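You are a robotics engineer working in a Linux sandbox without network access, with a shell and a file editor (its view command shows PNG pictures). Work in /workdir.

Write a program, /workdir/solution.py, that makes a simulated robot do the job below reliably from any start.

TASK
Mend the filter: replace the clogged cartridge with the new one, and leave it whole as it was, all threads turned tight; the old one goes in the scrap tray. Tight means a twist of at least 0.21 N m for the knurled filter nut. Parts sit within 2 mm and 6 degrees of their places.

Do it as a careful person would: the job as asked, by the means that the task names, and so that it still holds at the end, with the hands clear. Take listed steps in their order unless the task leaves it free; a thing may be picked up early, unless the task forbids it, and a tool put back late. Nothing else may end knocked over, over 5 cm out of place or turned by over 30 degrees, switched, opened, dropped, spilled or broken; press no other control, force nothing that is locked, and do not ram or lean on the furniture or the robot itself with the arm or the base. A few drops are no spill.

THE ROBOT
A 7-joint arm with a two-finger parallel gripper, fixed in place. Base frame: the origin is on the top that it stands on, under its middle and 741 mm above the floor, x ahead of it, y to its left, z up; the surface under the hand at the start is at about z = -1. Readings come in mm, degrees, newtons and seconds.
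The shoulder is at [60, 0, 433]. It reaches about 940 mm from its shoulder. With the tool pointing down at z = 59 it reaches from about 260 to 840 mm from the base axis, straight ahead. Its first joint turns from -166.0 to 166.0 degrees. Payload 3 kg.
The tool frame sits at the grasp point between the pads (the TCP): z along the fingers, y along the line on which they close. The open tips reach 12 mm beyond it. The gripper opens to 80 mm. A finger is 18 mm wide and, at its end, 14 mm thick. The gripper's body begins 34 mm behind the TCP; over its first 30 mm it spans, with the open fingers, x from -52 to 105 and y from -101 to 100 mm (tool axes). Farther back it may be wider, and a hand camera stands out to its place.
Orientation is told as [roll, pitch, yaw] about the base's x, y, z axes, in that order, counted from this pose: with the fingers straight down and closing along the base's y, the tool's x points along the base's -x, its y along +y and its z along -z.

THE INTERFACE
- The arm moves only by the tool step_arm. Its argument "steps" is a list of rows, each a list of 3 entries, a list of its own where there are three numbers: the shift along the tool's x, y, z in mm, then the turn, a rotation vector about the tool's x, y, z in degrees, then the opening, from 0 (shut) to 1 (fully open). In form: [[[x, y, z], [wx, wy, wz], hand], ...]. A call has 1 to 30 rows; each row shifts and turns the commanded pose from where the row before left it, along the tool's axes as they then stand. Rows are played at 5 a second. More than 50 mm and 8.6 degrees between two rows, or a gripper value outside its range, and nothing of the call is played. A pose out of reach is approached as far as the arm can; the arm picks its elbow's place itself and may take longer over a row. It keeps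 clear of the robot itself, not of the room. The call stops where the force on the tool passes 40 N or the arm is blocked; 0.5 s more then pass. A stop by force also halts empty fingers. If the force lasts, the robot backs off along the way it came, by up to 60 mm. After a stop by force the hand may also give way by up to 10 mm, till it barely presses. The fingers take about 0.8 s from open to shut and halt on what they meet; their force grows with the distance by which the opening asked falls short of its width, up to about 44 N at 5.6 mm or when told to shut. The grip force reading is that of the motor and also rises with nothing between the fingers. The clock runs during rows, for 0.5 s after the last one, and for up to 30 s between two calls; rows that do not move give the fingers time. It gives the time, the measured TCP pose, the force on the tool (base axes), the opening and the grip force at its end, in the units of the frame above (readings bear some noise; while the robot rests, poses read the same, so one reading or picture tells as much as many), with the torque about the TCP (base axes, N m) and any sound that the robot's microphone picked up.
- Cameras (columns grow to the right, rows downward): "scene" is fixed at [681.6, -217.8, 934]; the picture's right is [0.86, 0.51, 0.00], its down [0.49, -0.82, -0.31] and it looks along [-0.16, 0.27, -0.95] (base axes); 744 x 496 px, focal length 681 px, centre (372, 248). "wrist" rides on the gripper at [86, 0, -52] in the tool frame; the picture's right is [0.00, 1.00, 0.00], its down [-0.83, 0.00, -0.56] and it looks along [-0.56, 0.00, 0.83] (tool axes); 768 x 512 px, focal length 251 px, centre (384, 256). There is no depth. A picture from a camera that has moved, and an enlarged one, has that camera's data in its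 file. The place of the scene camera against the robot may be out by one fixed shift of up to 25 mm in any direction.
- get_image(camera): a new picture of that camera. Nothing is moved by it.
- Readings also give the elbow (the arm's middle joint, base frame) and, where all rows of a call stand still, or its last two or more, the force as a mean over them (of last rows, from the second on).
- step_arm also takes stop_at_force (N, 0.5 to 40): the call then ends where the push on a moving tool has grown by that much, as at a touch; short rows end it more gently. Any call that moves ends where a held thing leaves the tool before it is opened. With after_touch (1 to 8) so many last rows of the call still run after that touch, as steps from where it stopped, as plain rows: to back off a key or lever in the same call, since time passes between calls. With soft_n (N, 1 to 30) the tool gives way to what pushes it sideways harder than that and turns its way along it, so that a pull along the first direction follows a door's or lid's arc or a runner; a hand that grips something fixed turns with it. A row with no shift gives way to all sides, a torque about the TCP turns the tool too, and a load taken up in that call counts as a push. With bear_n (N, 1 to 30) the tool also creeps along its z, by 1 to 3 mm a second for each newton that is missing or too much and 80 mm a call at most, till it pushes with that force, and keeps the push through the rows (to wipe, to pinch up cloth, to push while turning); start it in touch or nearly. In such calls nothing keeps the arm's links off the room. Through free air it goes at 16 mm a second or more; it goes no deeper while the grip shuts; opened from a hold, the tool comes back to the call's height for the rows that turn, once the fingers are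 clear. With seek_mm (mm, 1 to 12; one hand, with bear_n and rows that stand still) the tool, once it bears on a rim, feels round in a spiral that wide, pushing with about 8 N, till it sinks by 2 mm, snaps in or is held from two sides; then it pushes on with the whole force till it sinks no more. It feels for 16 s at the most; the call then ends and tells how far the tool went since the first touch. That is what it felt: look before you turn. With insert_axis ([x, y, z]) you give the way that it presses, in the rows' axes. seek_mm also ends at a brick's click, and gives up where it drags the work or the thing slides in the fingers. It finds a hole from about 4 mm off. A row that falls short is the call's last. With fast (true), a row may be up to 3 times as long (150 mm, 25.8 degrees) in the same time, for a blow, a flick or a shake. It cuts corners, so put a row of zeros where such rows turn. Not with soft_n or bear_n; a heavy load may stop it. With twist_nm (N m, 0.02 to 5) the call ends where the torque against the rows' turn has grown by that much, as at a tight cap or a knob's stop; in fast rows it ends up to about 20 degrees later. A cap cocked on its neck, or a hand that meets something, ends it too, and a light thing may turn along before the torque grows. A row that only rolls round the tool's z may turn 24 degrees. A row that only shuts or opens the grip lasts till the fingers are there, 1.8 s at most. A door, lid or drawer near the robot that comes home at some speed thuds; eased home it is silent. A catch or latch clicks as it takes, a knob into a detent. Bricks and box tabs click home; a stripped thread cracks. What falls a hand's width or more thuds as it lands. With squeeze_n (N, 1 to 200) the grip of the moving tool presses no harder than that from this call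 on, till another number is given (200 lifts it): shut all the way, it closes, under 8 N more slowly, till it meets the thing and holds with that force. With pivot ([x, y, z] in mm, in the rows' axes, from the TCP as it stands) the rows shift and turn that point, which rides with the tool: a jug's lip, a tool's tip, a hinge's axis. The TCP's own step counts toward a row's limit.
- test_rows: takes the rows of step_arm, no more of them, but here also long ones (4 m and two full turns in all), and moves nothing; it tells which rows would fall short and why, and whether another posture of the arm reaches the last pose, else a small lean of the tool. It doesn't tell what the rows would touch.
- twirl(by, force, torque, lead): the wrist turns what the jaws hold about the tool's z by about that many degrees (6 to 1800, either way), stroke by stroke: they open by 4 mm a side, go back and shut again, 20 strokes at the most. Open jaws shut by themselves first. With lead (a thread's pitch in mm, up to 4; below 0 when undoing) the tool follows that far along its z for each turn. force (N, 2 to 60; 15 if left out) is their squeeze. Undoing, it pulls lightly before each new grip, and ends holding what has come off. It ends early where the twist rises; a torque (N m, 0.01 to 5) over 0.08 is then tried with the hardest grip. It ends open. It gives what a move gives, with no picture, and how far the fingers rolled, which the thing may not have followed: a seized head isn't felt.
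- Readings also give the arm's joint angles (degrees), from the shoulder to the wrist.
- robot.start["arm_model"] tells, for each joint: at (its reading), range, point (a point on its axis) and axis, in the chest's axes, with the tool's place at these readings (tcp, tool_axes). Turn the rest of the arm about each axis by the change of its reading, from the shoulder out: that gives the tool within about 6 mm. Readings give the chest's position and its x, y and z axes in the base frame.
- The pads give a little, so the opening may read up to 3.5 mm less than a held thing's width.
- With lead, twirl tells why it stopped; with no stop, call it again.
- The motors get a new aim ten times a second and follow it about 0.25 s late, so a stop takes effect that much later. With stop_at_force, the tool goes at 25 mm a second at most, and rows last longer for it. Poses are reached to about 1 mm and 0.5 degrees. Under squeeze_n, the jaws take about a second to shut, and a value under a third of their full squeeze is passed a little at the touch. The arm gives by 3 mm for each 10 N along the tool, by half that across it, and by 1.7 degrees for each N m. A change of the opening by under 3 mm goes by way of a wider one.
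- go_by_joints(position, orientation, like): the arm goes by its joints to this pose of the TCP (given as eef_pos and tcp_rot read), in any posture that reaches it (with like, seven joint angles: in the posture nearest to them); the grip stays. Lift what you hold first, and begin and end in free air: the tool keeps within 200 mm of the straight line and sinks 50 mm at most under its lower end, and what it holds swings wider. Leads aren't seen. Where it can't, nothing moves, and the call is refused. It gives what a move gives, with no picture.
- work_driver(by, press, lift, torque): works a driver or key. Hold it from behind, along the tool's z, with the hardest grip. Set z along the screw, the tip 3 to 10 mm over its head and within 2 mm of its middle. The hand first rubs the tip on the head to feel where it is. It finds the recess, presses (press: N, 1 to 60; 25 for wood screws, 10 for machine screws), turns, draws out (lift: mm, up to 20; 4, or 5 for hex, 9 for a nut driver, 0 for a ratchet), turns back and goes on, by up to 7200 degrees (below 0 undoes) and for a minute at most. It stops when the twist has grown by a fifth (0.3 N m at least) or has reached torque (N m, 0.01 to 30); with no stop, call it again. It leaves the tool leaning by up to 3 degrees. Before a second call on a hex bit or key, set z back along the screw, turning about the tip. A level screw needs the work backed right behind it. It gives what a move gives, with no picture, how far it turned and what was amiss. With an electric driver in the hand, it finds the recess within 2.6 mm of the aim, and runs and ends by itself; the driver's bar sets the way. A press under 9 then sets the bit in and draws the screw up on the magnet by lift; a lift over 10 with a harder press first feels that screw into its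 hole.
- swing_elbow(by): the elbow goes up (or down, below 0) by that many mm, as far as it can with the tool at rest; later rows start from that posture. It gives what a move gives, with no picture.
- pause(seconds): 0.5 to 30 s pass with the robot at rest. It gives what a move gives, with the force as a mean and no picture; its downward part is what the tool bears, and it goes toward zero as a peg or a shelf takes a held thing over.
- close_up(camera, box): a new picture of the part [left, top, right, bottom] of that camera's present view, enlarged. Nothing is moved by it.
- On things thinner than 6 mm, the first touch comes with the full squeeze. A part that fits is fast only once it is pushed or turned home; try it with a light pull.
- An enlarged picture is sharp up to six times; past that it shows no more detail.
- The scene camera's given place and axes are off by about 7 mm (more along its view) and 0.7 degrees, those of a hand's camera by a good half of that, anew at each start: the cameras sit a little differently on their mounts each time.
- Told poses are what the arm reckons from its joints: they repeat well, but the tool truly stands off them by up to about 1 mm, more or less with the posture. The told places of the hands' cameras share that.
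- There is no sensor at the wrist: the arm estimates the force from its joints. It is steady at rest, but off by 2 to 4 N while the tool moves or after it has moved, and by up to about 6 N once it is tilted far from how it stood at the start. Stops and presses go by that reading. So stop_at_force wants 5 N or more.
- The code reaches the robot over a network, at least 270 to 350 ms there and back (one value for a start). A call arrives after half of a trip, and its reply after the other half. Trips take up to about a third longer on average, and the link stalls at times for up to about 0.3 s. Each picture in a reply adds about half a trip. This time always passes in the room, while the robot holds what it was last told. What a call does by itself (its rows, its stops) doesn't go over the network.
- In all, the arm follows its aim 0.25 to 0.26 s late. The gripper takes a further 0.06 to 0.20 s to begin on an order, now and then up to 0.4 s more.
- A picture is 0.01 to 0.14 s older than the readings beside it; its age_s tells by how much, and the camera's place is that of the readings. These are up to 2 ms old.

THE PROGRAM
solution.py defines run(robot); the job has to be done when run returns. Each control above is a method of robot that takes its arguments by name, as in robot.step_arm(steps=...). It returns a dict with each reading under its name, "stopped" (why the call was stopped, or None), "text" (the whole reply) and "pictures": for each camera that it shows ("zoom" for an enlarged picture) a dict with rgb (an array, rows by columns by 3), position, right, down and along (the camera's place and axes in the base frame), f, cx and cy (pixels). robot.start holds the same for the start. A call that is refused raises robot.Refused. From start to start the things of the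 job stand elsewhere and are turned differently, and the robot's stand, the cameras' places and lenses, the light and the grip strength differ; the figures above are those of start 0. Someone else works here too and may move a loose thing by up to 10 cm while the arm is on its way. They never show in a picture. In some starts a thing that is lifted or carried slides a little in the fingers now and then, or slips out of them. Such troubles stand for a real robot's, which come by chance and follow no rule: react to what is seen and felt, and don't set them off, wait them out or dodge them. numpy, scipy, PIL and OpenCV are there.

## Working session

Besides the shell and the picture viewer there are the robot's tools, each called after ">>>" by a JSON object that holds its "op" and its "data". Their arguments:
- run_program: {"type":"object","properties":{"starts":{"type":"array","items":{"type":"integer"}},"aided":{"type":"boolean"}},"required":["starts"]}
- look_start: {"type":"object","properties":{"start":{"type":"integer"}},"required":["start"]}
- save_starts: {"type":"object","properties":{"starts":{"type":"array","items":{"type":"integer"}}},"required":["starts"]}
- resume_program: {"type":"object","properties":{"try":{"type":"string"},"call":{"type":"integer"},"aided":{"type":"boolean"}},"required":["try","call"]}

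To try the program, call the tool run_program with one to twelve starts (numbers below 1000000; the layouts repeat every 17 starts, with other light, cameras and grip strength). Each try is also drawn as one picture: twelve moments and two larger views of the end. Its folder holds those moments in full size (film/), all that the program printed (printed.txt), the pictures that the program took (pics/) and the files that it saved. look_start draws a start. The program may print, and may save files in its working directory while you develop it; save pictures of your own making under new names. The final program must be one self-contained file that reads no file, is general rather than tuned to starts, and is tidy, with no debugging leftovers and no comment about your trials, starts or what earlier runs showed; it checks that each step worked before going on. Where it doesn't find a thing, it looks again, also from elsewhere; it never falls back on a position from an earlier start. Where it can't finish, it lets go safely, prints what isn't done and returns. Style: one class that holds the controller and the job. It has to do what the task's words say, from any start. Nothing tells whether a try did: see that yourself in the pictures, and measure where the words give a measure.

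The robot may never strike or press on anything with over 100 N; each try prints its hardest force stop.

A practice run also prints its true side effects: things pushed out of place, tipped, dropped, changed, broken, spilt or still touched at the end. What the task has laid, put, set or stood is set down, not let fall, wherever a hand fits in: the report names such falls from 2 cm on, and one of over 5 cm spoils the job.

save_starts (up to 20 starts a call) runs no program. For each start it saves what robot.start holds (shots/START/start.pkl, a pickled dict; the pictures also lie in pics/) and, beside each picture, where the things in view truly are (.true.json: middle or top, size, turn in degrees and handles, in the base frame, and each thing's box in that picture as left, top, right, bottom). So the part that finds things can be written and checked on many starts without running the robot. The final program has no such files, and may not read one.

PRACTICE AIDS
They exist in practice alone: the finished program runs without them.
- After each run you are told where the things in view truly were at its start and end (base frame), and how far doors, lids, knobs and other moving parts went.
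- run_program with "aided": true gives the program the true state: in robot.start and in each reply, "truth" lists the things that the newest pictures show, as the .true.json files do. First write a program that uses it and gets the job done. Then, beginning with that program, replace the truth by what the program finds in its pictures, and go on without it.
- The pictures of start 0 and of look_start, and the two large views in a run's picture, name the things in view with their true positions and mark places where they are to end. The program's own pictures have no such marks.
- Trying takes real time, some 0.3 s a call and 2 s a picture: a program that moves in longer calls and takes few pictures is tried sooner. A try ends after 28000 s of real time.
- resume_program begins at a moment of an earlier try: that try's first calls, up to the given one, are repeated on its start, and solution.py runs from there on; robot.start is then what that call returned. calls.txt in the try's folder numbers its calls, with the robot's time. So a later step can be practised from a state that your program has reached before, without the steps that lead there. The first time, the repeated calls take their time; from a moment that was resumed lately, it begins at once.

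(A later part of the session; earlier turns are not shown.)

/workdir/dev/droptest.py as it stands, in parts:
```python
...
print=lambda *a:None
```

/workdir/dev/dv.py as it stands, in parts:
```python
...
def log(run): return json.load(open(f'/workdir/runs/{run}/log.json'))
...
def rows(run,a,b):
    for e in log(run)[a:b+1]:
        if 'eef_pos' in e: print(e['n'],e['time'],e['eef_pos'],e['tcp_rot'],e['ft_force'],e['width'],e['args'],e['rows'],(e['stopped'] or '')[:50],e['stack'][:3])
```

```bash
cd /workdir && sed -n 420,800p dev/main.py
```

```text
    poses.sort(key=lambda pose: -sum(colour_match(view, part, pose) for view in views))
    starts = poses[:4] + [flipped(part, pose) for pose in poses[:2]]
    poses = [fit_pose(views, part, pose, 20, 30, ROUGH[1:] + FINE[:1] + FINE) for pose in starts]
    scores = [likeness(views, part, pose) - 0.05 * max(0, TABLE_Z - 2 - surface_of(part, pose)[:, 2].min())
              for pose in poses]
    return poses[np.argmax(scores)], max(scores)


def fit_mount(views, rod):
    """How the wrist camera sits on its mount, and where the rod stands, from views all round the shut filter."""
    def misfit(guess):
        errors = [guess[:3] / 10, guess[3:6] / 0.5]
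        for view, seen in zip(views, sightings):
            view = remounted(view, guess[:6])
            point = view.eye + view.axes @ (seen.foot + 80 * seen.axis)
            errors += [(point - [*guess[6:], COVER.seat + 80]) / 0.3, np.degrees(view.axes @ seen.axis)[:2] / 0.3]
        return np.concatenate(errors)

    best = np.r_[np.zeros(6), rod]
    for _ in range(2):
        sightings = []
        for view in (remounted(view, best[:6]) for view in views):
            pose = Pose(np.r_[best[6:], COVER.seat], UP)
            pose = fit_pose([view], SHUT_FILTER, pose, 30, 0.01, ((20, True), (14, True)) + ROUGH)
            sightings.append(seen_from(fit_pose([view], SHUT_FILTER, pose, 20, 1), view.eye, view.axes))
        best = least_squares(misfit, best, loss="soft_l1").x
    return best[:6], best[6:]


# Finding things in wide views

def patches(view, colour):
    """The outlines of the picture's patches of one colour."""
    mask = ((view.colours == colour) & (view.hidden == 0)).astype(np.uint8)
    for operation in (cv2.MORPH_CLOSE, cv2.MORPH_OPEN):
        mask = cv2.morphologyEx(mask, operation, np.ones((3, 3), np.uint8))
    outlines, _ = cv2.findContours(mask, cv2.RETR_EXTERNAL, cv2.CHAIN_APPROX_NONE)
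    return [outline[:, 0].astype(np.float32) for outline in outlines if cv2.contourArea(outline) > 25]


def without(view, points):
    """The view with the outline of these points hidden."""
    hidden = view.hidden.copy()
    ahead = points[(points - view.eye) @ view.axes[:, 2] > 20]
    if len(ahead):
        fill_hull(hidden, project(view, ahead), 1)
    return view._replace(hidden=hidden)


def sightings_of(part, first, second):
    """The places where both views show something of the part's colour and about its size."""
    size = 2 * radius_of(part) * max(length_of(part), 1.5 * radius_of(part))
    places = []
    for a, b in product(patches(first, part.colour), patches(second, part.colour)):
        place, miss = triangulate(first, a.mean(axis=0), second, b.mean(axis=0))
        areas = [cv2.contourArea(outline) * ((place - view.eye) @ view.axes[:, 2]) ** 3
                 / distance(place, view.eye) / view.f ** 2 for view, outline in ((first, a), (second, b))]
        if miss < 12 and -60 < place[2] < 160 and 0.12 * size < min(areas) and max(areas) < 3.5 * size:
            way = (first.eye + second.eye) / 2 - place
            places.append(place + way * max(0, TABLE_Z + 8 - place[2]) / way[2])
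    return places


def find_filter(first, second):
    """Where the rod of the shut filter stands. A drawing of it doesn't fit from two sides."""
    rod, best = None, 0.55
    for place in sightings_of(COVER, first, second):
        pose = Pose(place - length_of(COVER) / 2 * UP, UP)
        pose = fit_pose([first, second], SHUT_FILTER, pose, 30, 0.01, ((14, True),) + ROUGH)
        score = min(colour_match(view, SHUT_FILTER, pose) for view in (first, second))
        if score > best and abs(pose.foot[2] - COVER.seat) < 30:
            rod, best = pose.foot[:2], score
    return rod


def filter_base(views, rod):
    """Points that fill the filter's base and rod; the red plugs tell which way the base faces."""
    origin = np.r_[rod, 0]
    probes = np.vstack([plug + lattice((-4, -4, 0), (4, 4, 0), 2) for plug in RED_PLUGS])
    axes = max((turned_axes(yaw) for yaw in range(0, 360, 2)), key=lambda axes: sum(
        (sample(view.colours, project(view, [origin + probes @ axes.T])) == RED).sum() for view in views))
    boxes = FILTER_BASE + (((-4, -4, 23), (4, 4, ROD_TOP_Z)), ((-18, -18, 31), (18, 18, 31)))
    return origin + np.vstack([lattice(*box, 10) for box in boxes]) @ axes.T


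def find_leaflet(first, second):
    """Points that cover the leaflet's leaning face, found from the print that both views show; none if it is absent."""
    detector = cv2.SIFT_create(contrastThreshold=0.015)
    (a, a_codes), (b, b_codes) = (
        detector.detectAndCompute(cv2.convertScaleAbs(view.rgb[..., 1]), 1 - view.hidden) for view in (first, second))
    pairs = cv2.BFMatcher(crossCheck=True).match(a_codes, b_codes)
    points, miss = triangulate(first, [a[pair.queryIdx].pt for pair in pairs],
                               second, [b[pair.trainIdx].pt for pair in pairs])
    points = points[(miss < 2.5) & (points[:, 2] > 10) & (points[:, 2] < LEAFLET_TOP_Z)]
    face = np.empty((0, 3))
    for trio in np.random.default_rng(0).choice(points, (400, 3)) if len(points) else ():
        normal = unit(np.cross(trio[1] - trio[0], trio[2] - trio[0]))
        near = points[np.abs((points - trio[0]) @ normal) < 3]
        if len(near) > len(face) and 0.1 < abs(normal[2]) < 0.8:
            face = near
    if len(face) < 15:
        return face[:0]
    middle = face.mean(axis=0)
    normal = np.linalg.svd(face - middle)[2][2]
    along = unit(np.cross(UP, normal))
    slope = np.cross(normal, along)
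    spread = (face - middle) @ along
    extra = max(40, LEAFLET_WIDTH - np.ptp(spread))
    grid = lattice((spread.min() - extra, -middle[2]), (spread.max() + extra, LEAFLET_TOP_Z - middle[2]), 12)
    return middle + grid @ [along, slope / slope[2]]


def find_tray(view):
    for outline in patches(view, RED):
        rim = at_height(view, outline, TRAY_RIM_Z - 2)[:, :2].astype(np.float32)
        middle, size, yaw = cv2.minAreaRect(rim)
        if size[0] < size[1]:
            size, yaw = size[::-1], yaw + 90
        if np.abs(size - TRAY_SIZE).max() < 10 and cv2.contourArea(cv2.convexHull(rim)) > 0.88 * np.prod(size):
            return Tray(np.r_[middle, 0], turned_axes(yaw))
    return None


def bare_spots(views, rod):
    """Spots of bare table round the filter, and how far each lies from the table's edge."""
    cell = 4
    ticks = np.arange(-440, 441, cell)
    grid = np.dstack([*np.meshgrid(rod[0] + ticks, rod[1] + ticks), np.full((len(ticks),) * 2, TABLE_Z)])
    seen, smooth = np.zeros((2, *grid.shape[:2]), bool)
    for view in views:
        pixels = project(view, grid)
        shade = np.log(8 + sample(cv2.GaussianBlur(view.rgb.mean(axis=2), (0, 0), 1), pixels, cv2.INTER_LINEAR))
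        busy = (np.abs(ndimage.gaussian_laplace(shade, 1)) > 0.016) | (sample(view.colours, pixels) != PLAIN)
        smooth |= ~ndimage.binary_dilation(busy | (sample(view.hidden, pixels, outside=1) > 0), iterations=3)
    regions, _ = ndimage.label(smooth)
    between = np.clip(grid[..., :2] @ rod / (rod @ rod), 0, 1)[..., None] * rod  # robot and filter share the table
    table = np.isin(regions, regions[smooth & (distance(grid[..., :2], between) < 100)])
    outline = np.zeros(table.shape, np.uint8)
    fill_hull(outline, np.argwhere(table)[:, ::-1], 1)
    spots = ndimage.distance_transform_edt(table) * cell > 14
    spots[np.arange(len(ticks)) % 3 > 0] = spots[:, np.arange(len(ticks)) % 3 > 0] = False
    return grid[spots], ndimage.distance_transform_edt(outline)[spots] * cell


class FilterJob:
    """The controller and the job.

    InterruptedError tells of a mishap, after which a step is begun anew; RuntimeError that the job can't go on.
    """

    def __init__(self, robot):
        self.robot = robot
        self.reading = robot.start
        self.stance, self.axes = self.measured()  # as commanded
        self.opening = FULL_OPENING
        self.hold = None

        picture = robot.start["pictures"]["wrist"]
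        self.cast = colour_cast(picture["rgb"])
        self.mount = np.zeros(6)
        view = self.view_of(picture)
        self.camera = view._replace(eye=(view.eye - self.stance[:3]) @ self.axes, axes=self.axes.T @ view.axes)

        self.rod = self.tray = self.spots = self.edge_distances = None
        self.leaflet = self.base = np.empty((0, 3))
        self.poses = {}  # where each part that is not in the hand was last known to be
        self.strayed = set()  # parts that have left that pose
        self.put_in_tray = False

    # Moving

    def measured(self):
        """The stance and the axes of the tool as they read."""
        x, y, z = self.reading["eef_pos"]
        roll, pitch, yaw = self.reading["tcp_rot"]
        winding = np.degrees(np.arctan2(y, x)) - self.reading["joint angles"][6]
        stance = np.array([x, y, z, pitch, yaw + 360 * round((winding - yaw) / 360)])
        return stance, Rotation.from_euler("xyz", [roll, pitch, yaw], degrees=True).as_matrix() @ FINGERS_DOWN

    def rows_through(self, stances):
        rows, position, axes = [], self.stance[:3], self.axes
        for stance in stances:
            turn = Rotation.from_matrix(axes.T @ tool_axes(*stance[3:])).as_rotvec(degrees=True)
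            shift = (stance[:3] - position) @ axes
            rows.append([shift.round(4).tolist(), turn.round(4).tolist(), float(self.opening / FULL_OPENING)])
            position, axes = stance[:3], tool_axes(*stance[3:])
        return rows

    def move(self, *stances, step=25, turn=7.5, **options):
        """Moves through the stances. Tells whether a touch or a twist that the options ask for ended the move."""
        path = subdivide([self.stance, *stances], step, turn)
        for first in range(0, len(path), 30):
            leg = path[first:first + 30]
            self.reading = self.robot.step_arm(steps=self.rows_through(leg), **options)
            stopped = self.reading["stopped"]
            reached, axes = self.measured()
            if stopped and "row's line" in stopped:
                way = leg[-1] - self.stance
                self.stance = self.stance + way * ((reached - self.stance) @ way) / max(way @ way, 1e-9)
                self.axes = tool_axes(*self.stance[3:])
            elif stopped or "out of reach" in self.reading["text"] or distance(reached, leg[-1]) > 4:
                self.stance, self.axes = reached, axes
            else:
                self.stance = leg[-1] + DRIFT_GAIN * (reached - leg[-1])
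                both = Rotation.from_matrix([tool_axes(*leg[-1][3:]), axes])
                self.axes = both.mean([1 - DRIFT_GAIN, DRIFT_GAIN]).as_matrix()
            self.check_hold()
            if stopped and options:
                return True
            if stopped or distance(reached, leg[-1]) > 10:
                raise InterruptedError(f"the arm fell short ({stopped or 'out of reach'})")
        return False

    def move_to_height(self, z, **options):
        return self.move(np.r_[self.stance[:2], z, self.stance[3:]], **options)

    def roll_to(self, yaw, rise=0.0, turn=20, **options):
        return self.move(np.r_[self.stance[:4], yaw] + rise * RISE, turn=turn, **options)

    def stay(self, **options):
        self.reading = self.robot.step_arm(steps=[[[0, 0, 0], [0, 0, 0], float(self.opening / FULL_OPENING)]], **options)

    def set_opening(self, opening):
        self.opening = opening
        self.stay()

    def hand_boxes(self, opening):
        """The fingers, the gripper's body, the wrist and the camera, as boxes in the tool's frame."""
        eye = remounted(self.camera, self.mount).eye
        return np.array([*finger_boxes(opening), ((-35, -102, -105), (35, 102, -35)), ((-52, -55, -270), (52, 55, -50)),
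                         (eye + (-14, -18, -30), eye + (12, 18, 10)), ((0, -22, -115), eye + (30, 22, -10))])

    def moving_boxes(self):
        if self.hold is None:
            return self.hand_boxes(self.opening)
        surface = surface_of(self.hold.part, self.hold.pose)
        return np.array([*self.hand_boxes(self.hold.width), (surface.min(axis=0), surface.max(axis=0))])

    def obstacles(self, but=None):
        things = [surface_of(part, pose) for part, pose in self.poses.items() if part not in (but, *self.strayed)]
        return np.vstack([self.leaflet, self.base, *things] + ([walls_of(self.tray)] if self.tray else []))

    def travel(self, target):
        """Goes to the stance, or as close above it as is clear. A held part is kept as low as the way allows."""
        boxes, points = self.moving_boxes(), self.obstacles()
        path = np.vstack([self.stance, subdivide([self.stance, np.r_[target[:2], self.stance[2], target[3:]]], 9, 5)])
        heights = np.array([clear_height(boxes, stance, points) for stance in path])
        end = np.r_[target[:2], max(target[2], heights[-1]), target[3:]]
        if self.hold is None and len(path) > 3:
            heights = np.maximum(heights, np.linspace(self.stance[2], end[2], len(path)).clip(TRAVEL_Z))
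        heights = np.minimum(np.maximum.accumulate(heights).clip(self.stance[2]),
                             np.maximum.accumulate(heights[::-1])[::-1].clip(end[2]))
        order = np.arange(len(path))
        path[:, 2] = (heights - 22 * np.abs(order[:, None] - order)).max(axis=1)
        if path[0, 2] > self.stance[2] + 5:
            self.move(path[0], step=18)
        self.move(*path, end, step=28 if self.hold else 40)

    def best_in_reach(self, options):
        """Of options (merit, stance, ...), the rest of the best one that the arm can come down to, or None."""
        failed = []
        for _, stance, *rest in sorted(options, key=lambda option: -option[0]):
            if len(failed) < 30 and all(distance(stance[:3], other[:3]) > 50 or distance(stance[3:], other[3:]) > 6
                                        for other in failed):
                above = np.r_[stance[:2], max(stance[2], TRAVEL_Z), stance[3:]]
                rows = self.rows_through(subdivide([self.stance, above, stance], 80, 25))
                if "would fall short" not in self.robot.test_rows(steps=rows):
                    return (stance, *rest)
                failed.append(stance)
        return None

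    # Seeing

    def view_of(self, picture):
        rgb = (picture["rgb"] / self.cast).astype(np.float32)
        axes = Rotation.from_matrix(np.column_stack([picture[key] for key in ("right", "down", "along")])).as_matrix()
        view = View(rgb, classify(rgb), np.zeros(rgb.shape[:2], np.uint8), np.array(picture["position"]), axes,
                    picture["f"], np.array([picture["cx"], picture["cy"]]) - 0.5)
        view = remounted(view, self.mount)
        stance, tool = self.measured()
        for box in (*finger_boxes(self.reading["width"] - 1), ((-35, -102, -60), (35, 102, -35))):
            fill_hull(view.hidden, project(view, stance[:3] + corners_of(box) @ tool.T), 1)
        return view

    def look(self):
        return self.view_of(self.robot.get_image(camera="wrist")["pictures"]["wrist"])

    def look_closely(self, point, radius):
        """An enlarged view of all within `radius` of the point."""
        stance, tool = self.measured()
        camera = remounted(self.camera, self.mount)
        pixels = project(camera, (point - stance[:3]) @ tool + np.outer([-radius, radius], camera.axes[:, 1]))
        size = np.array(camera.colours.shape[::-1])
        half = size / 2 * np.clip(distance(*pixels) / size[1], 1 / 6, 1)
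        middle = np.clip(pixels.mean(axis=0), half, size - half)
        box = np.r_[middle - half, middle + half].round().astype(int).tolist()
        return self.view_of(self.robot.close_up(camera="wrist", box=box)["pictures"]["zoom"])

    def views_from(self, place, offsets, look):
        """The views that `look` gives from stances about a place, as far as the arm gets there."""
        for offset in offsets:
            stance = np.r_[place[:2], 0, 0, 0] + offset
            away = np.hypot(*stance[:2])
            stance[:2] *= np.clip(away, 340, 790) / away
            try:
                self.travel(stance)
            except InterruptedError:
                if self.opening == 0:
                    raise
            yield look()

    def confirm(self, part, pose, lean=3):
        """The exact pose of a part that is about in the given one, or None where a close look doesn't show it so."""
        view = self.look_closely(middle_of(part, pose), 0.45 * length_of(part) + 24)
        found = refine_pose(view, part, pose, lean)
        close = distance(found.foot[:2], pose.foot[:2]) < 15 and found.axis @ pose.axis > 0.9
        return found if close and likeness([view], part, found) > 0.55 else None

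    def examine(self, part, place):
        """Looks at a place from three sides; the pose of the part if that is what lies there."""
        z = place[2] + length_of(part) / 2 + 60
        yaws = (-70, 40, 150) if self.stance[4] < 40 else (150, 40, -70)
        views = list(self.views_from(place, [(0, 0, z, 0, yaw) for yaw in yaws],
                                     lambda: self.look_closely(place, 0.45 * length_of(part) + 36)))
        pose, score = identify_pose(views, part, place)
        if part in (NEW, OLD) and pose.axis[2] < 0:
            pose = flipped(part, pose)
        return pose if score > 0.5 else None

    def search(self, part):
        """Finds a part wherever it has got to, looking from ever other places."""
        last = middle_of(part, self.poses[part]) if part in self.poses else np.r_[self.rod, 0]
        alike = [surface_of(other, pose) for other, pose in self.poses.items()
                 if other.colour == part.colour and other not in (part, *self.strayed)]
        known = cKDTree(np.vstack([self.base[self.base[:, 2] < 20], *alike]))
        views, examined = [], []
        for view in self.views_from(last, LOOKOUTS, self.look):
            view = without(view, self.leaflet[self.leaflet[:, 2] > 10])
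            places = [place for other in views for place in sightings_of(part, view, other)]
            views.append(view)
            for place in sorted(places, key=lambda place: distance(place, last)):
                if known.query(place)[0] > 11 and all(distance(place, other) > 15 for other in examined):
                    examined.append(place)
                    pose = self.examine(part, place)
                    if pose:
                        return pose
        raise RuntimeError(f"the {part.name} is nowhere to be seen")

    def locate(self, part):
        """Where the part is now."""
        pose = None
        if part in self.poses and part not in self.strayed:
            middle = middle_of(part, self.poses[part])
            yaw = self.stance[4] if distance(middle[:2], self.stance[:2]) < 30 else 0
            hover = (0, 0, middle[2] + length_of(part) / 2 + 40, 0, yaw)
            pose = next(self.views_from(middle, [hover], lambda: self.confirm(part, self.poses[part])))
        if pose is None:
            self.strayed.add(part)
            pose = self.search(part)
            self.strayed.discard(part)
        self.poses[part] = pose
        return pose

    def locate_tray(self):
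        place = self.tray.middle if self.tray else self.rod
        for view in self.views_from(place, ((40, 0, 190, 0, 0),) + LOOKOUTS, self.look):
            tray = find_tray(view)
            if tray:
                self.tray = tray
                return
        raise RuntimeError("the scrap tray is nowhere to be seen")

    def survey(self):
        """Finds the filter and its surroundings, and measures the camera's mount on the filter."""
        views, rod = [], None
        sweep = [(x, y, SURVEY_Z, 0, 0) for x, y in ((0, 0), (60, -80), (60, 150), (180, -200), (180, 0), (180, 200))]
        for view in self.views_from(np.array([np.hypot(*self.stance[:2]), 0]), sweep, self.look):
            rod = find_filter(views[-1], view) if views else None
            views.append(view)
            if rod is not None:
                break
```

```bash
cd /workdir && sed -n 800,1200p dev/main.py
```

```text
                break
        else:
            raise RuntimeError("the filter is nowhere to be seen")

        overview = list(self.views_from(rod, [(-160, -60, SURVEY_Z, 0, 0), (-70, -30, SURVEY_Z, 0, 0)], self.look))
        self.map_out(overview, rod)
        round_it = [(0, 0, 230, 0, 0), (0, -60, 150, 0, 0)] + [(0, 0, 142, 0, yaw) for yaw in (180, 90, 0, -100)]
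        views = list(self.views_from(rod, round_it, lambda: self.look_closely(np.r_[rod, 80], 60)))
        mount, rod = fit_mount(views, rod)
        seat = Pose(np.r_[rod, COVER.seat], UP)
        if np.mean([colour_match(remounted(view, mount), SHUT_FILTER, seat) for view in views]) < 0.7:
            return False
        self.mount = self.mount + mount
        self.map_out([remounted(view, mount) for view in overview], rod)
        return True

    def map_out(self, views, rod):
        self.rod = rod
        self.poses.update({part: self.seat_of(part) for part in (OLD, KEEPER, COVER, NUT)})
        self.base = filter_base(views, rod)
        self.leaflet = find_leaflet(*views)
        self.tray = find_tray(views[1]) or find_tray(views[0])
        self.spots, self.edge_distances = bare_spots([without(view, self.leaflet) for view in views], rod)

    def seat_of(self, part):
        return Pose(np.r_[self.rod, part.seat], UP)

    def on_rod(self, pose):
        return distance(pose.foot[:2], self.rod) < 5 and pose.foot[2] < ROD_TOP_Z and tilt_of(pose.axis) < 20

    # Taking hold and letting go

    def check_hold(self):
        if self.hold and ("left the tool" in self.reading["text"] or self.reading["width"] < self.hold.width / 2):
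            part = self.hold.part
            self.let_go()
            self.strayed.add(part)
            raise InterruptedError(f"the {part.name} slipped out of the fingers")

    def held_pose(self):
        stance, tool = self.measured()
        return Pose(stance[:3] + tool @ self.hold.pose.foot, tool @ self.hold.pose.axis)

    def measure_hold(self):
        """Looks how the part sits in the fingers."""
        pose = self.confirm(self.hold.part, self.held_pose(), lean=10)
        if pose is None:
            raise InterruptedError(f"the {self.hold.part.name} doesn't sit in the fingers as it should")
        stance, tool = self.measured()
        self.hold = self.hold._replace(pose=seen_from(pose, stance[:3], tool))

    def holds_from_above(self):
        part, pose = self.hold.part, self.hold.pose
        return tilt_of(-pose.axis) < 7 and abs(pose.foot[0]) < 5 and -3 < pose.foot[2] - part.grip < 8

    def let_go(self):
        hold = self.hold
        self.poses[hold.part], self.hold = self.held_pose(), None
        self.set_opening(hold.opening)

    def grasps(self, part, pose):
        """The ways to take the part that keep the hand clear, each with its merit for standing the part upright."""
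        tilt, heading = tilt_of(pose.axis), np.degrees(np.arctan2(pose.axis[1], pose.axis[0]))
        spacing = 15 if not 12 < tilt < 168 else 90 if 55 < tilt < 125 else 180
        yaws = np.arange(-360, 361, spacing) + (heading if spacing > 15 else 0)
        surface, points = surface_of(part, pose), self.obstacles(but=part)
        points = points[distance(points, pose.foot) < 380]
        waist, lowest_allowed = part.waist, 1.5 + (TRAY_FLOOR_Z if within_tray(self.tray, pose.foot) else TABLE_Z)
        if tilt < 12:
            waist, lowest_allowed = part.grip - 5, pose.foot[2] + part.grip - FINGER_TIP
        for yaw, pitch, play in product(yaws[yaws == np.clip(yaws, *YAW_RANGE)], range(-40, 56, 5), (16, 6)):
            tool = tool_axes(pitch, yaw)
            sides = np.percentile(surface @ tool[:, 1], [0, 100])
            opening = min(sides[1] - sides[0] + play, FULL_OPENING)
            boxes = self.hand_boxes(opening)
            tcp = pose.foot + waist * pose.axis - 3 * tool[:, 2]
            tcp += (sides.mean() - tcp @ tool[:, 1]) * tool[:, 1]
            diagonal = tool @ [np.clip(pitch / 25, -1, 1), 0, -1]  # from the pad's lowest point to its middle
            off_centre = max(0, lowest_allowed - tcp[2] - (corners_of(boxes) @ tool[2]).min()) / diagonal[2]
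            stance = np.r_[tcp + off_centre * diagonal, pitch, yaw]
            if off_centre < 7.5 and in_reach(stance) and clearance(boxes, stance, surface) > 1:
                room = clearance(boxes, stance, points)
                if room > 1.5:
                    _, cost = best_release(part, seen_from(pose, stance[:3], tool), boxes)
                    merit = 15 * (tilt < 12 and pitch == 0) + min(room, 12) + play / 3 - cost - off_centre / 2
                    yield merit - 0.03 * abs(pitch) - 0.02 * abs(yaw), stance, opening, pose

    def plan_grasp(self, part):
        """The stance and opening with which to take the part, and its pose; None if there is no room for the hand."""
        pose = self.poses[part]
        either_end = part in (NEW, OLD) and tilt_of(pose.axis) > 60
        options = [*self.grasps(part, pose), *(self.grasps(part, flipped(part, pose)) if either_end else ())]
        return self.best_in_reach(options)

    def take(self, part):
        """Takes hold of a part that has just been located, and lifts it a little."""
        grasp = self.plan_grasp(part)
        if grasp is None:
            raise RuntimeError(f"the {part.name} lies where the hand can't take it")
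        stance, self.opening, pose = grasp
        self.travel(stance + 28 * RISE)
        if abs(self.reading["width"] - self.opening) > 2:
            self.stay()
        touched = self.move(stance, stop_at_force=TOUCH_N + 2) and self.stance[2] > stance[2] + 3
        found = None if touched else self.confirm(part, pose)
        if found is None or distance(middle_of(part, found), middle_of(part, pose)) > 6:
            self.strayed.add(part)
            raise InterruptedError(f"the {part.name} isn't where it was seen")
        shift = (middle_of(part, found) - middle_of(part, pose) + stance[:3] - self.measured()[0][:3])[:2]
        if np.hypot(*shift) > 1.2:
            self.move(self.stance + np.r_[shift, 0, 0, 0])
        self.close_on(part, found)
        self.move_to_height(self.stance[2] + 10, step=5)
        self.measure_hold()

    def close_on(self, part, pose):
        opening = self.opening
        self.set_opening(0)
        if self.reading["width"] < 3:
            self.set_opening(opening)
            self.strayed.add(part)
            raise InterruptedError(f"the fingers missed the {part.name}")
        stance, tool = self.measured()
        self.hold = Hold(part, seen_from(pose, stance[:3], tool), self.reading["width"], opening)
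        del self.poses[part]

    def free_spots(self):
        """The best spots of the table for a part, and their merits: roomy, near the filter and far from the edge."""
        room, _ = cKDTree(self.obstacles()[:, :2]).query(self.spots[:, :2])
        away = np.hypot(*self.spots[:, :2].T)
        merits = (np.minimum(room, 60) / 2 + np.minimum(self.edge_distances, 880 - away).clip(0, 200) / 10
                  - distance(self.spots[:, :2], self.rod) / 20 - np.abs(away - away.clip(380, 770)))
        if not self.holds_from_above():
            merits += np.minimum(room, 100) / 3 - np.abs(away - 560) / 10
        best = np.argsort(-merits)[:60]
        return self.spots[best], merits[best]

    def tray_spots(self):
        offsets = lattice((-20, -10, TRAY_FLOOR_Z), (20, 10, TRAY_FLOOR_Z), 10)
        return self.tray.middle + offsets @ self.tray.axes.T, -np.hypot(*offsets[:, :2].T) / 3

    def plan_set_down(self, spots, merits):
        """The stance in which the held part touches the best of the spots, and that spot."""
        part, held = self.hold.part, self.hold.pose
        boxes = np.array([*self.hand_boxes(self.hold.opening), self.moving_boxes()[-1]])
        pitch, _ = best_release(part, held, boxes[:-1])
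        points, options = self.obstacles(), []
        for yaw in range(-90, 181, 30):
            tool = tool_axes(pitch, yaw)
            contact = np.r_[tool[:2] @ middle_of(part, held), (surface_of(part, held) @ tool[2]).min()]
            for spot, merit in zip(spots, merits):
                stance = np.r_[spot - contact, pitch, yaw]
                room = clearance(boxes, stance, points) if in_reach(stance) else 0
                if room > 4:
                    beyond_top = distance(points, spot + 20 * UP + 90 * tool @ held.axis).min()
                    options.append((merit + min(room, 20) + min(beyond_top, 50) / 5 - 0.06 * abs(yaw), stance, spot))
        best = self.best_in_reach(options)
        if best is None:
            raise RuntimeError(f"there is no room to set the {part.name} down")
        return best

    def set_down(self, spots, merits, ground=PLAIN):
        """Sets the held part down on the best spot; keeps hold of it and tells so if that turns out not to be free."""
        part = self.hold.part
        stance, spot = self.plan_set_down(spots, merits)
        self.travel(stance + 14 * RISE)
        view = without(self.look(), surface_of(part, self.held_pose()))
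        ring = project(view, [spot + circle(0, radius_of(part) + 9, 60)])
        colours = sample(view.colours, ring)[sample(view.hidden, ring, outside=1) == 0]
        if (colours != ground).sum() > 0.3 * len(colours) + 2:
            keep = distance(self.spots, spot) > 60
            self.spots, self.edge_distances = self.spots[keep], self.edge_distances[keep]
            return False
        touched = self.move(stance - 8 * RISE, step=2.5, stop_at_force=TOUCH_N)
        self.let_go()
        if not touched or tilt_of(self.poses[part].axis) > 10:
            self.strayed.add(part)
        self.move_to_height(self.stance[2] + 35, step=12)
        return True

    def put_on_table(self):
        for _ in range(4):
            if self.set_down(*self.free_spots()):
                return
        raise RuntimeError(f"there is no free spot for the {self.hold.part.name}")

    # Working at the rod

    def stance_over_rod(self, z):
        """The stance in which the held part stands upright on the rod's axis, with its foot at z."""
        held = self.hold.pose
        pitch = np.degrees(np.arctan2(held.axis[0], -held.axis[2]))
        return np.r_[np.r_[self.rod, z] - tool_axes(pitch, 0) @ held.foot, pitch, 0]

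    def slide_on(self):
        """Lowers the held part along the rod till it rests."""
        part = self.hold.part
        rest = THREAD_START_Z if part is NUT else part.seat
        self.travel(self.stance_over_rod(ROD_TOP_Z))
        self.move(self.stance_over_rod(ROD_TOP_Z + 6), step=8)
        self.measure_hold()
        if tilt_of(-self.hold.pose.axis) > 12:
            raise InterruptedError(f"the {part.name} has turned in the fingers")
        self.move(self.stance + self.stance_over_rod(ROD_TOP_Z + 3) - self.measured()[0])
        for _ in range(4):
            self.move_to_height(self.stance_over_rod(rest - 6)[2], step=3, stop_at_force=TOUCH_N)
            self.measure_hold()
            if self.held_pose().foot[2] < rest + 2.5:
                return
            self.stay(bear_n=8, seek_mm=4)
            self.stance, self.axes = self.measured()
            self.check_hold()
        raise InterruptedError(f"the {part.name} catches on the rod")

    def nut_height(self):
        """The z of the foot of the nut on the rod, seen between the open fingers."""
        pose = self.confirm(NUT, self.poses[NUT], lean=1)
        if pose is None or not self.on_rod(pose):
            self.strayed.add(NUT)
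            raise InterruptedError("the filter nut has left the rod")
        self.poses[NUT] = pose
        return pose.foot[2]

    def grip_nut(self, yaw):
        """Takes a new grip on the nut on the rod at this yaw; gives the z of its foot."""
        self.roll_to(yaw)
        height = self.nut_height()
        self.move(np.r_[self.rod, height + NUT.grip, 0, yaw])
        self.close_on(NUT, self.poses[NUT])
        return height

    def reach_round_nut(self):
        self.opening = 2 * radius_of(NUT) + 14
        stance = np.r_[self.rod, self.poses[NUT].foot[2] + NUT.grip, 0, np.clip(self.stance[4], *STROKE)]
        self.travel(stance + 20 * RISE)
        if self.move(stance, stop_at_force=TOUCH_N + 2):
            raise InterruptedError("the fingers met something over the filter nut")

    def unscrew_nut(self):
        """Undoes the nut stroke by stroke, till a light pull lifts it off."""
        self.reach_round_nut()
        for _ in range(20):
            height = self.grip_nut(STROKE[0])
            self.roll_to(STROKE[1])
            if height > THREAD_START_Z - 2:
                z = self.stance[2]
                if not self.move_to_height(z + 9, step=2, stop_at_force=TOUCH_N):
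                    self.measure_hold()
                    return
                self.move_to_height(z)
            self.let_go()
        raise RuntimeError("the filter nut doesn't come off")

    def screw_nut(self):
        """Runs the nut down stroke by stroke and turns it tight. Gives False if it binds above the cover."""
        self.reach_round_nut()
        stops = 0
        for _ in range(22):
            on_cover = self.grip_nut(60 if stops else STROKE[1]) < NUT.seat + 2
            if stops and on_cover:
                if self.roll_to(0, turn=3, twist_nm=TIGHT_NM):
                    self.let_go()
                    self.grip_nut(30)
                    self.roll_to(-15, turn=3, twist_nm=FINAL_NM)
                    self.let_go()
                    return True
                stops = 0
            elif stops < 2:
                self.move_to_height(self.stance[2] - 1)
                stops = stops + 1 if self.roll_to(STROKE[0], turn=15, twist_nm=SEATED_NM) else 0
            else:
                self.let_go()
                return False
            self.let_go()
        raise RuntimeError("the filter nut doesn't turn tight")

    # The job

    def set_aside(self, part):
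        pose = self.locate(part)
        if tilt_of(pose.axis) < 10 and pose.foot[2] < TABLE_Z + 3 and not within_tray(self.tray, pose.foot):
            return True
        if part is NUT and self.on_rod(pose):
            self.unscrew_nut()
        else:
            self.take(part)
        self.put_on_table()
        return False

    def scrap(self, part):
        pose = self.locate(part)
        self.locate_tray()
        if within_tray(self.tray, middle_of(part, pose)) and surface_of(part, pose)[:, 2].min() < TRAY_FLOOR_Z + 4:
            return True
        self.take(part)
        for _ in range(3):
            if self.set_down(*self.tray_spots(), ground=RED):
                return False
            self.locate_tray()
        raise InterruptedError("there is no free spot in the scrap tray")

    def fit(self, part):
        pose = self.locate(part)
        if part is NUT and self.on_rod(pose) and pose.foot[2] < THREAD_START_Z + 2.5:
            if self.screw_nut():
                return True
            self.unscrew_nut()
        elif self.on_rod(pose) and pose.foot[2] < part.seat + 3.5:
            self.poses[part] = self.seat_of(part)
            return True
        else:
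            self.take(part)
        if self.holds_from_above():
            self.slide_on()
            if part is NUT:
                self.roll_to(STROKE[0], rise=-0.5, turn=7.5)
            self.let_go()
        else:
            self.put_on_table()
        return False

    def free_hand(self):
        """Sets down whatever is held and rises clear."""
        if self.hold and self.hold.part is NUT and self.on_rod(self.held_pose()):
            self.let_go()
        elif self.hold:
            part = self.hold.part
            self.put_on_table()
            self.strayed.add(part)
        self.travel(np.r_[self.stance[:2], TRAVEL_Z, self.stance[3:]])

    def persist(self, step):
        """Repeats a step till it finds its work done."""
        troubled = False
        for _ in range(ATTEMPTS):
            try:
                if troubled:
                    self.free_hand()
                troubled = False
                if step():
                    return
            except (InterruptedError, self.robot.Refused) as mishap:
                print(f"Trying again: {mishap}.")
                troubled = True
        raise RuntimeError("too many attempts failed")

    def withdraw(self):
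        try:
            self.free_hand()
        except (InterruptedError, RuntimeError, self.robot.Refused):
            self.hold = None
            if self.opening == 0:
                self.move_to_height(TABLE_Z, step=4, stop_at_force=TOUCH_N)
                self.set_opening(min(self.reading["width"] + 12, FULL_OPENING))
        next(self.views_from(self.stance, [(0, 0, SURVEY_Z, 0, 0)], lambda: None))

    def run(self):
        steps = [("find the filter", self.survey),
                 ("find the new cartridge", lambda: self.locate(NEW)),
                 ("take off the nut", lambda: self.set_aside(NUT)),
                 ("take off the cover", lambda: self.set_aside(COVER)),
                 ("take off the keeper", lambda: self.set_aside(KEEPER)),
                 ("put the clogged cartridge in the scrap tray", lambda: self.scrap(OLD)),
                 ("fit the new cartridge", lambda: self.fit(NEW)),
                 ("fit the keeper", lambda: self.fit(KEEPER)),
                 ("fit the cover", lambda: self.fit(COVER)),
                 ("screw the nut on tight", lambda: self.fit(NUT)),
                 ("check that the clogged cartridge is still in the tray", lambda: self.scrap(OLD))]
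        for number, (_, step) in enumerate(steps):
            try:
                self.persist(step)
            except RuntimeError as reason:
                print(f"Stopped, as {reason}. Not done: {'; '.join(name for name, _ in steps[number:])}.")
                break
        else:
            print("The filter is mended.")
        self.withdraw()


def run(robot):
    FilterJob(robot).run()
```

```bash
cd /workdir/dev && cat devwrap.py droptest.py tr.sh ed.py dv.py data.py
```

```text
# ---- development logger
import json as _json, inspect as _inspect, traceback as _tb
np.set_printoptions(precision=1, suppress=True, linewidth=200)
_N={NUT:'knurled filter nut',COVER:'filter cover',KEEPER:'cartridge keeper',OLD:'clogged cartridge',NEW:'new cartridge'}
_TR=[]
class _Log:
    def __init__(s, robot):
        s._r = robot; s.start = robot.start; s.Refused = robot.Refused; s.log = []; s.n = 0; s.T={}; s.t=0
        s._add('start', {}, robot.start)
    def _add(s, name, k, r):
        e = {a: b for a, b in r.items() if a not in ('pictures', 'text', 'arm_model', 'chest axes', 'chest position')}
        if e.get('truth'):
            e['truth'] = [t for t in e['truth'] if 'centre' in t]; s.T.update({t['name']:t for t in e['truth']})
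        e.update(n=s.n, call=name, args={a: b for a, b in k.items() if a != 'steps'}, rows=len(k.get('steps', [])), pics=list(r.get('pictures', {})),
                 stack=[f.function for f in _inspect.stack(0)[2:12] if 'solution' in f.filename and f.function[0] not in '_<'])
        s.t=r.get('time',s.t); s.log.append(e); s.n += 1
        if 'seek_mm' in k: _TR.append(f'{s.n-1} t{s.t:.0f} SEEK '+r['text'].split('chest axes')[1][55:260].replace('\n',' '))
        if 'twist_nm' in k: _TR.append(f"{s.n-1} t{s.t:.0f} twist {k['twist_nm']} {bool(r['stopped'])} yaw {r['tcp_rot'][2]} tq {r['ft_torque'][2]} grip {r['gripper_force']}")
        if r.get('heard'): _TR.append(f"{s.n-1} t{s.t:.0f} HEARD {r['heard']}")
    def __getattr__(s, name):
        def _f(**k):
            r = getattr(s._r, name)(**k); s._add(name, k, r); return r
        return _f
_like=likeness; _last=[0]
def likeness(views,part,pose):
    v=_like(views,part,pose); _last.append(v); return v
def _wrap(name):
    f=getattr(FilterJob,name)
    def _g(s,*a,**k):
        L=s.robot; d=' '.join(x.name for x in a if isinstance(x,Part))
        if name not in('confirm','examine'): _TR.append(f'{L.n-1} t{L.t:.0f} > {name} {d}')
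        del _last[:]
        try: r=f(s,*a,**k)
        except Exception as e:
            if not hasattr(e,'_seen'): e._seen=1; _TR.append(f'{L.n-1} t{L.t:.0f} EXC {e} at {s.measured()[0]}')
            raise
        if name in('confirm','examine'):
            t=L.T.get(_N[a[0]]); m=f'{L.n-1} t{L.t:.0f}   {name} {d} like {max(_last):.2f} '
            m+='NONE' if r is None else f'mid {middle_of(a[0],r)} tilt {tilt_of(r.axis):.1f}'
            if t: m+=f" | true {t['centre']} {t['tilt']}" if r is None else f" | err {middle_of(a[0],r)-t['centre']} {t['tilt']}"
            _TR.append(m)
        if name=='survey': _TR.append(f'mount {s.mount} rod {s.rod} leaflet {len(s.leaflet)} spots {len(s.spots)} tray {s.tray and s.tray.middle}'); L.log[0].update(mount=s.mount,cast=s.cast,rod=s.rod)
        if name in('close_on','let_go'): _TR[-1]+=f" {s.measured()[0]} w {s.reading['width']}"
        return r
    setattr(FilterJob,name,_g)
for _n in 'survey confirm examine search take set_down slide_on unscrew_nut screw_nut close_on let_go locate_tray free_hand nudge'.split():
    if hasattr(FilterJob,_n): _wrap(_n)
_run = run
def run(robot):
    L = _Log(robot)
    try: _run(L)
    finally:
        _json.dump(L.log, open('log.json', 'w'), default=lambda o: o.tolist()); open('trace.txt','w').write('\n'.join(_TR)+'\n')


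def _run(robot):
    j=FilterJob(robot); rng=np.random.default_rng(int(abs(robot.start['eef_pos'][1])*10)+SEED)
    j.persist(j.survey); j.persist(lambda:j.locate(NEW))
    for p in (NUT,COVER,KEEPER): j.persist(lambda:j.set_aside(p))
    for k in range(ROUNDS):
        for p in (NUT,KEEPER,NEW,COVER,OLD):
            if p in j.strayed: continue
            try:
                j.locate(p); j.take(p); sp,m=j.free_spots(); q=sp[rng.integers(len(sp))]
                j.travel(np.r_[q[:2],p.grip+rng.uniform(25,60),rng.choice([-60,-45,50]),rng.choice([-90,0,90]) if np.hypot(*q[:2])<650 else 90]); j.hold=j.hold._replace(width=200); _TR.append(f'{robot.n} t0 DROP {p.name}'); j.check_hold()
            except (InterruptedError,RuntimeError): pass
            try: j.free_hand(); j.persist(lambda:j.set_aside(p)); _TR.append(f"DROP RESULT {p.name} {robot.T[_N[p]]['centre']} {robot.T[_N[p]]['tilt']}")
            except (RuntimeError,InterruptedError) as e: _TR.append(f"DROP FAILED {e} {robot.T[_N[p]]['centre']} {robot.T[_N[p]]['tilt']}"); j.strayed.add(p); j.withdraw()
print=lambda *a:None
#!/bin/bash
# short trace: mishaps and doubtful fits only
for d in "$@"; do echo "== $d $(tail -1 $d/trace.txt | cut -d' ' -f1,2) | $(tail -1 $d/printed.txt | cut -c1-90)"; python3 - $d/trace.txt <<'P'
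import sys,re
for l in open(sys.argv[1]):
    l=re.sub(' +',' ',l.strip()).replace('filter ','').replace('cartridge ','')
    m=re.search(r'like (-?[\d.]+)',l); e=re.search(r'err \[(.*)\]',l)
    bad=(m and float(m.group(1))<.72) or (e and max(abs(float(x)) for x in e.group(1).split())>3)
    if bad or any(k in l for k in('EXC','examine','HEARD','DROP','nudge')): print('  ',l[:150])
    elif 'SEEK' in l: print('  ',l[:l.index('SEEK')+4])
    elif 'twist' in l and '0.35 False' not in l: print('  ',l,end=';')
print()
P
done
import re
class Ed:
    def __init__(s,f='/workdir/dev/main.py'): s.f=f; s.s=open(f).read()
    def rep(s,a,b):
        assert s.s.count(a)==1,(s.s.count(a),a)
        s.s=s.s.replace(a,b)
    def fn(s,name,new):
        m=re.search(r'^( *)def '+name+r'\(.*?(?=^\n+(?: {0,4}(?:def|#|class) |[A-Z]))' if False else r'^( *)def '+name+r'\(',s.s,re.M); assert m,name
        ind=len(m.group(1)); lines=s.s[m.start():].split('\n'); n=1
        while n<len(lines) and (not lines[n].strip() or len(lines[n])-len(lines[n].lstrip())>ind): n+=1
        while not lines[n-1].strip(): n-=1
        s.s=s.s[:m.start()]+'\n'.join(([new.strip('\n')] if new else [])+lines[n+(not new):])
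    def save(s): open(s.f,'w').write(s.s)
from data import *
import main
from main import *
from vt import tool,grid
PART={'nut':NUT,'cover':COVER,'keeper':KEEPER,'new':NEW,'old':OLD}
def log(run): return json.load(open(f'/workdir/runs/{run}/log.json'))
def job(run):
    L=log(run); j=FilterJob.__new__(FilterJob); j.cast=np.array(L[0]['cast']); j.mount=np.array(L[0]['mount']); j.rod=np.array(L[0]['rod']); return j
def view(j,e):
    j.reading=e['r']; return j.view_of(pic(e['file']))
def draw(v,items,size=400,whole=False,cls=False):
    im=np.clip(v.rgb[:,:,::-1]*1.3,0,255).astype(np.uint8).copy()
    if cls: im=np.array([[128,128,128],[0,0,255],[0,120,255],[0,220,220],[0,120,60],[255,0,0]],np.uint8)[v.colours]
    im[v.hidden>0]//=2
    allp=np.vstack([project(v,visible_edges(s,p,v.eye)[0]) for s,p in items]+[np.empty((0,2))])
    if whole: c=np.array([384,256]); h=300
    else: c=(allp.min(0)+allp.max(0))/2; h=(allp.max(0)-allp.min(0)).max()*.6+4
    k=size/2/h
    im=cv2.warpAffine(im,np.array([[k,0,size/2-k*c[0]],[0,k,size/2-k*c[1]]]),(size,size))
    for q in (allp-c)*k+size/2: cv2.circle(im,tuple(np.round(np.clip(q,-1e4,1e4)*16).astype(int)),8,(0,255,0),-1,cv2.LINE_AA,4)
    return im
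def rows(run,a,b):
    for e in log(run)[a:b+1]:
        if 'eef_pos' in e: print(e['n'],e['time'],e['eef_pos'],e['tcp_rot'],e['ft_force'],e['width'],e['args'],e['rows'],(e['stopped'] or '')[:50],e['stack'][:3])
import json,glob,cv2,numpy as np,os
np.set_printoptions(precision=2,suppress=True,linewidth=200)
NAMES={'nut':'knurled filter nut','cover':'filter cover','keeper':'cartridge keeper','old':'clogged cartridge','new':'new cartridge','tray':'scrap tray','leaflet':'filter leaflet','rcloth':'red cloth','bcloth':'blue cloth'}
INV={v:k for k,v in NAMES.items()}
def pic(f):
    p={k:(np.array(v) if isinstance(v,list) else v) for k,v in json.load(open(f[:-4]+'.json')).items()}
    p['rgb']=cv2.imread(f)[:,:,::-1].copy(); return p
def shots(run):
    L=json.load(open(f'/workdir/runs/{run}/log.json')); fs=sorted(glob.glob(f'/workdir/runs/{run}/pics/*.png'),key=lambda f:(int(os.path.basename(f).split('_')[0]),f))
    out=[];T={};i=0;r=None
    for e in L:
        for t in e.get('truth') or []: T[INV[t['name']]]=t
        if 'eef_pos' in e: r=e
        for c in sorted(e['pics']):
            assert c in fs[i],(c,fs[i])
            out.append(dict(file=fs[i],cam=c,T=dict(T),r=r,stack=e['stack'],n=e['n'],args=e['args'])); i+=1
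    return out
```

```bash
cd /workdir/dev && python3 -c "
from dv import *
rows('014_start12',78,104)
"; cat vt.py; ls ../runs/014_start12; sed -n 1,5p ../runs/014_start12/calls.txt
```

```text
78 140.4 [658.9, 40.3, 118.8] [0.0, -0.2, 125.8] [3.0, 0.3, -0.1] 43.7 {} 1  ['stay', 'set_opening', 'let_go']
79 143.7 [659.1, 37.8, 118.1] [-0.2, -0.1, -100.3] [1.6, 0.2, -0.4] 43.7 {} 12  ['move', 'roll_to', 'grip_nut']
81 145.3 [659.9, 36.9, 119.0] [-0.2, -0.1, -100.1] [1.1, 0.1, -0.2] 43.7 {} 1  ['move', 'grip_nut', 'unscrew_nut']
82 146.5 [659.5, 37.0, 118.8] [-0.2, -0.1, -100.1] [-0.5, 0.3, 0.4] 29.2 {} 1  ['stay', 'set_opening', 'close_on']
83 149.7 [658.7, 40.6, 119.7] [-0.1, 0.0, 125.5] [-2.7, 4.4, 2.7] 29.2 {} 12  ['move', 'roll_to', 'unscrew_nut']
84 151.3 [658.8, 40.6, 119.8] [-0.2, 0.0, 125.7] [2.3, -1.1, -0.7] 43.3 {} 1  ['stay', 'set_opening', 'let_go']
85 154.6 [659.8, 36.8, 118.8] [-0.1, -0.1, -100.6] [1.2, -1.5, -0.2] 43.3 {} 12  ['move', 'roll_to', 'grip_nut']
87 156.2 [660.0, 37.1, 119.8] [0.0, -0.1, -100.1] [1.8, -1.7, 0.3] 43.3 {} 1  ['move', 'grip_nut', 'unscrew_nut']
88 157.6 [659.3, 37.1, 119.4] [-0.1, -0.1, -100.0] [0.5, -1.0, 0.7] 28.9 {} 1  ['stay', 'set_opening', 'close_on']
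89 160.8 [658.8, 40.1, 120.4] [0.0, -0.1, 125.5] [-2.3, 4.6, 3.7] 28.5 {} 12  ['move', 'roll_to', 'unscrew_nut']
90 162.2 [658.8, 40.1, 120.4] [-0.1, -0.2, 125.7] [0.3, 1.5, 0.5] 28.5 {'stop_at_force': 6} 5 stopped in row 3: the force on the tool changed by ['move', 'move_to_height', 'unscrew_nut']
91 163.3 [658.8, 40.1, 120.4] [-0.1, -0.2, 125.7] [-1.1, 5.7, 0.9] 28.5 {} 1  ['move', 'move_to_height', 'unscrew_nut']
92 165.3 [658.8, 40.1, 120.4] [-0.2, -0.1, 125.9] [1.9, -0.3, 0.4] 43.7 {} 1  ['stay', 'set_opening', 'let_go']
93 168.5 [660.3, 37.9, 119.8] [-0.1, -0.1, -100.9] [1.1, -0.8, -0.2] 43.7 {} 12  ['move', 'roll_to', 'grip_nut']
95 170.1 [659.5, 37.2, 121.2] [-0.1, -0.1, -100.4] [0.8, -0.4, -0.3] 43.7 {} 1  ['move', 'grip_nut', 'unscrew_nut']
96 172.0 [659.4, 37.0, 121.1] [0.3, 0.2, -99.9] [0.9, -1.3, 0.8] 29.2 {} 1  ['stay', 'set_opening', 'close_on']
97 175.3 [658.9, 39.9, 121.5] [-0.2, -0.2, 125.6] [-1.0, 4.3, 3.2] 29.2 {} 12  ['move', 'roll_to', 'unscrew_nut']
98 177.2 [659.1, 38.7, 127.4] [-0.4, -0.2, 125.8] [0.6, -0.7, 4.6] 29.2 {'stop_at_force': 6} 5 stopped in row 5: the force on the tool changed by ['move', 'move_to_height', 'unscrew_nut']
99 178.2 [660.9, 37.2, 126.8] [-0.4, 0.3, 125.3] [-3.2, 2.0, 16.5] 29.2 {} 1  ['move', 'move_to_height', 'unscrew_nut']
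100 179.9 [660.9, 36.9, 126.7] [-0.4, 0.3, 125.5] [1.3, -0.5, -0.1] 43.3 {} 1  ['stay', 'set_opening', 'let_go']
101 183.2 [659.6, 36.5, 119.0] [-0.3, 0.5, -100.6] [2.5, -0.2, 0.7] 43.3 {} 12  ['move', 'roll_to', 'grip_nut']
103 184.8 [660.0, 36.8, 123.7] [0.1, 0.1, -100.1] [2.0, -0.6, 0.1] 43.3 {} 1  ['move', 'travel', 'free_hand']
104 188.5 [532.6, -34.7, 280.3] [-0.1, -0.1, 0.5] [2.0, -1.8, 0.0] 43.3 {} 14  ['move', 'travel', 'views_from']
from data import *
from vision import *
def mkview(p,cast,mount=np.zeros(6),hid=None):
    rgb=p['rgb'].astype(np.float32)/cast
    A=Rotation.from_matrix(np.column_stack([p['right'],p['down'],p['along']])).as_matrix()
    v=View(rgb,classify(rgb),np.zeros(rgb.shape[:2],np.uint8),p['position'],A,p['f'],np.array([p['cx'],p['cy']])-.5)
    return remount(v,mount)
def remount(v,m): return v._replace(eye=v.eye+v.axes@m[:3],axes=v.axes@Rotation.from_rotvec(m[3:],degrees=True).as_matrix())
def tool(r): return np.array(r['eef_pos']),Rotation.from_euler('xyz',r['tcp_rot'],degrees=True).as_matrix()@np.diag([-1,1,-1.])
def hide(v,r):
    P,R=tool(r); w=r['width']/2
    for s in (-1,1):
        fill_hull(v.hidden,project(v,P+np.array([[x,s*y,z] for x in(-10,10) for y in (w-.5,w+16) for z in (-10,13)])@R.T),1)
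    return v
def draw(v,items,crop=None,size=400):
    im=np.clip(v.rgb[:,:,::-1]*1.3,0,255).astype(np.uint8).copy(); im[v.hidden>0]//=2
    allp=np.vstack([project(v,visible_edges(s,p,v.eye)[0]) for s,p in items])
    c=(allp.min(0)+allp.max(0))/2; h=(allp.max(0)-allp.min(0)).max()*.56+4; k=size/2/h
    im=cv2.warpAffine(im,np.array([[k,0,size/2-k*c[0]],[0,k,size/2-k*c[1]]]),(size,size))
    for q in (allp-c)*k+size/2: cv2.circle(im,tuple(np.round(q*16).astype(int)),8,(0,255,0),-1,cv2.LINE_AA,4)
    return im
def grid(ims,cols,f='/workdir/m.png'):
    ims=list(ims)
    while len(ims)%cols: ims.append(ims[0]*0)
    cv2.imwrite(f,np.vstack([np.hstack(ims[i:i+cols]) for i in range(0,len(ims),cols)]))
def calibrate(S,verbose=True,ims=None):
    cast=colour_cast(pic(S[2]['file'])['rgb']); Z=[x for x in S if x['cam']=='zoom'][:6]
    sh=stacked((COVER,0),(NUT,74)); V=[mkview(pic(x['file']),cast) for x in Z]
    tr=np.array(S[2]['T']['cover']['centre'])-[0,0,37]
    x=np.r_[np.zeros(6),tr[:2]]
    for it in range(2):
        obs=[];ps=[]
        for v0 in V:
            v=remount(v0,x[:6]); p=Pose(np.r_[x[6:],24],UP)
            if it==0: p=fit_pose([v],sh,p,30,.01,((20,True),(14,True))+ROUGH)
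            p=fit_pose([v],sh,p,20,1); ps.append((v,p))
            obs.append(((p.foot+80*p.axis-v.eye)@v.axes,p.axis@v.axes))
        def res(x):
            o=[]
            for v0,(a,b) in zip(V,obs):
                v=remount(v0,x[:6]); o.append(np.r_[(v.eye+v.axes@a-np.r_[x[6:],104]),np.degrees((v.axes@b)[:2])])
            return np.array(o)
        x=least_squares(lambda x:np.r_[(res(x)/.3).ravel(),x[:3]/10,x[3:6]/.5],x).x
    if verbose:
        print(x,'truth',tr); print(np.c_[res(x),[[colour_match(v,sh,p),edge_match(v,sh,p)] for v,p in ps]])
    if ims is not None: ims+=[draw(v,[(sh,p)],size=600) for v,p in (ps[0],ps[1],ps[3])]
    return cast,x,ps
if __name__=='__main__':
    ims=[]
    for s in (0,8,9): calibrate(shots(f'009_start{s}'),ims=ims)
    grid(ims[:6],3)
calls.txt
film
film.png
log.json
pics
printed.txt
solution.py
trace.txt
1 1.1 s step_arm
2 1.5 s get_image
3 3.1 s step_arm
4 3.4 s get_image
5 4.8 s step_arm
```

```bash
cd /workdir/dev && python3 - <<'E'
from dv import *
import glob
for d in sorted(glob.glob('/workdir/runs/01[2-4]_*')):
    run=d.split('/')[-1]
    L=log(run); print('==',run)
    for e in L:
        if 'unscrew_nut' in e['stack'] and 'stop_at_force' in e['args'] and 'reach_round_nut' not in e['stack']:
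            p=L[e['n']-1]
            t=[t for t in e.get('truth') or [] if 'nut' in t['name']]
            t0=[t for t in p.get('truth') or [] if 'nut' in t['name']]
            print(e['n'],p['eef_pos'][2],p['ft_force'],'->',e['eef_pos'][2],e['ft_force'],(e['stopped'] or '')[:70],t0 and t0[0]['centre'],t and t[0]['centre'])
E
```

```text
Traceback (most recent call last):
  File "<stdin>", line 5, in <module>
  File "/workdir/dev/dv.py", line 6, in log
    def log(run): return json.load(open(f'/workdir/runs/{run}/log.json'))
                                   ~~~~^^^^^^^^^^^^^^^^^^^^^^^^^^^^^^^^^
FileNotFoundError: [Errno 2] No such file or directory: '/workdir/runs/012_start0/log.json'
```

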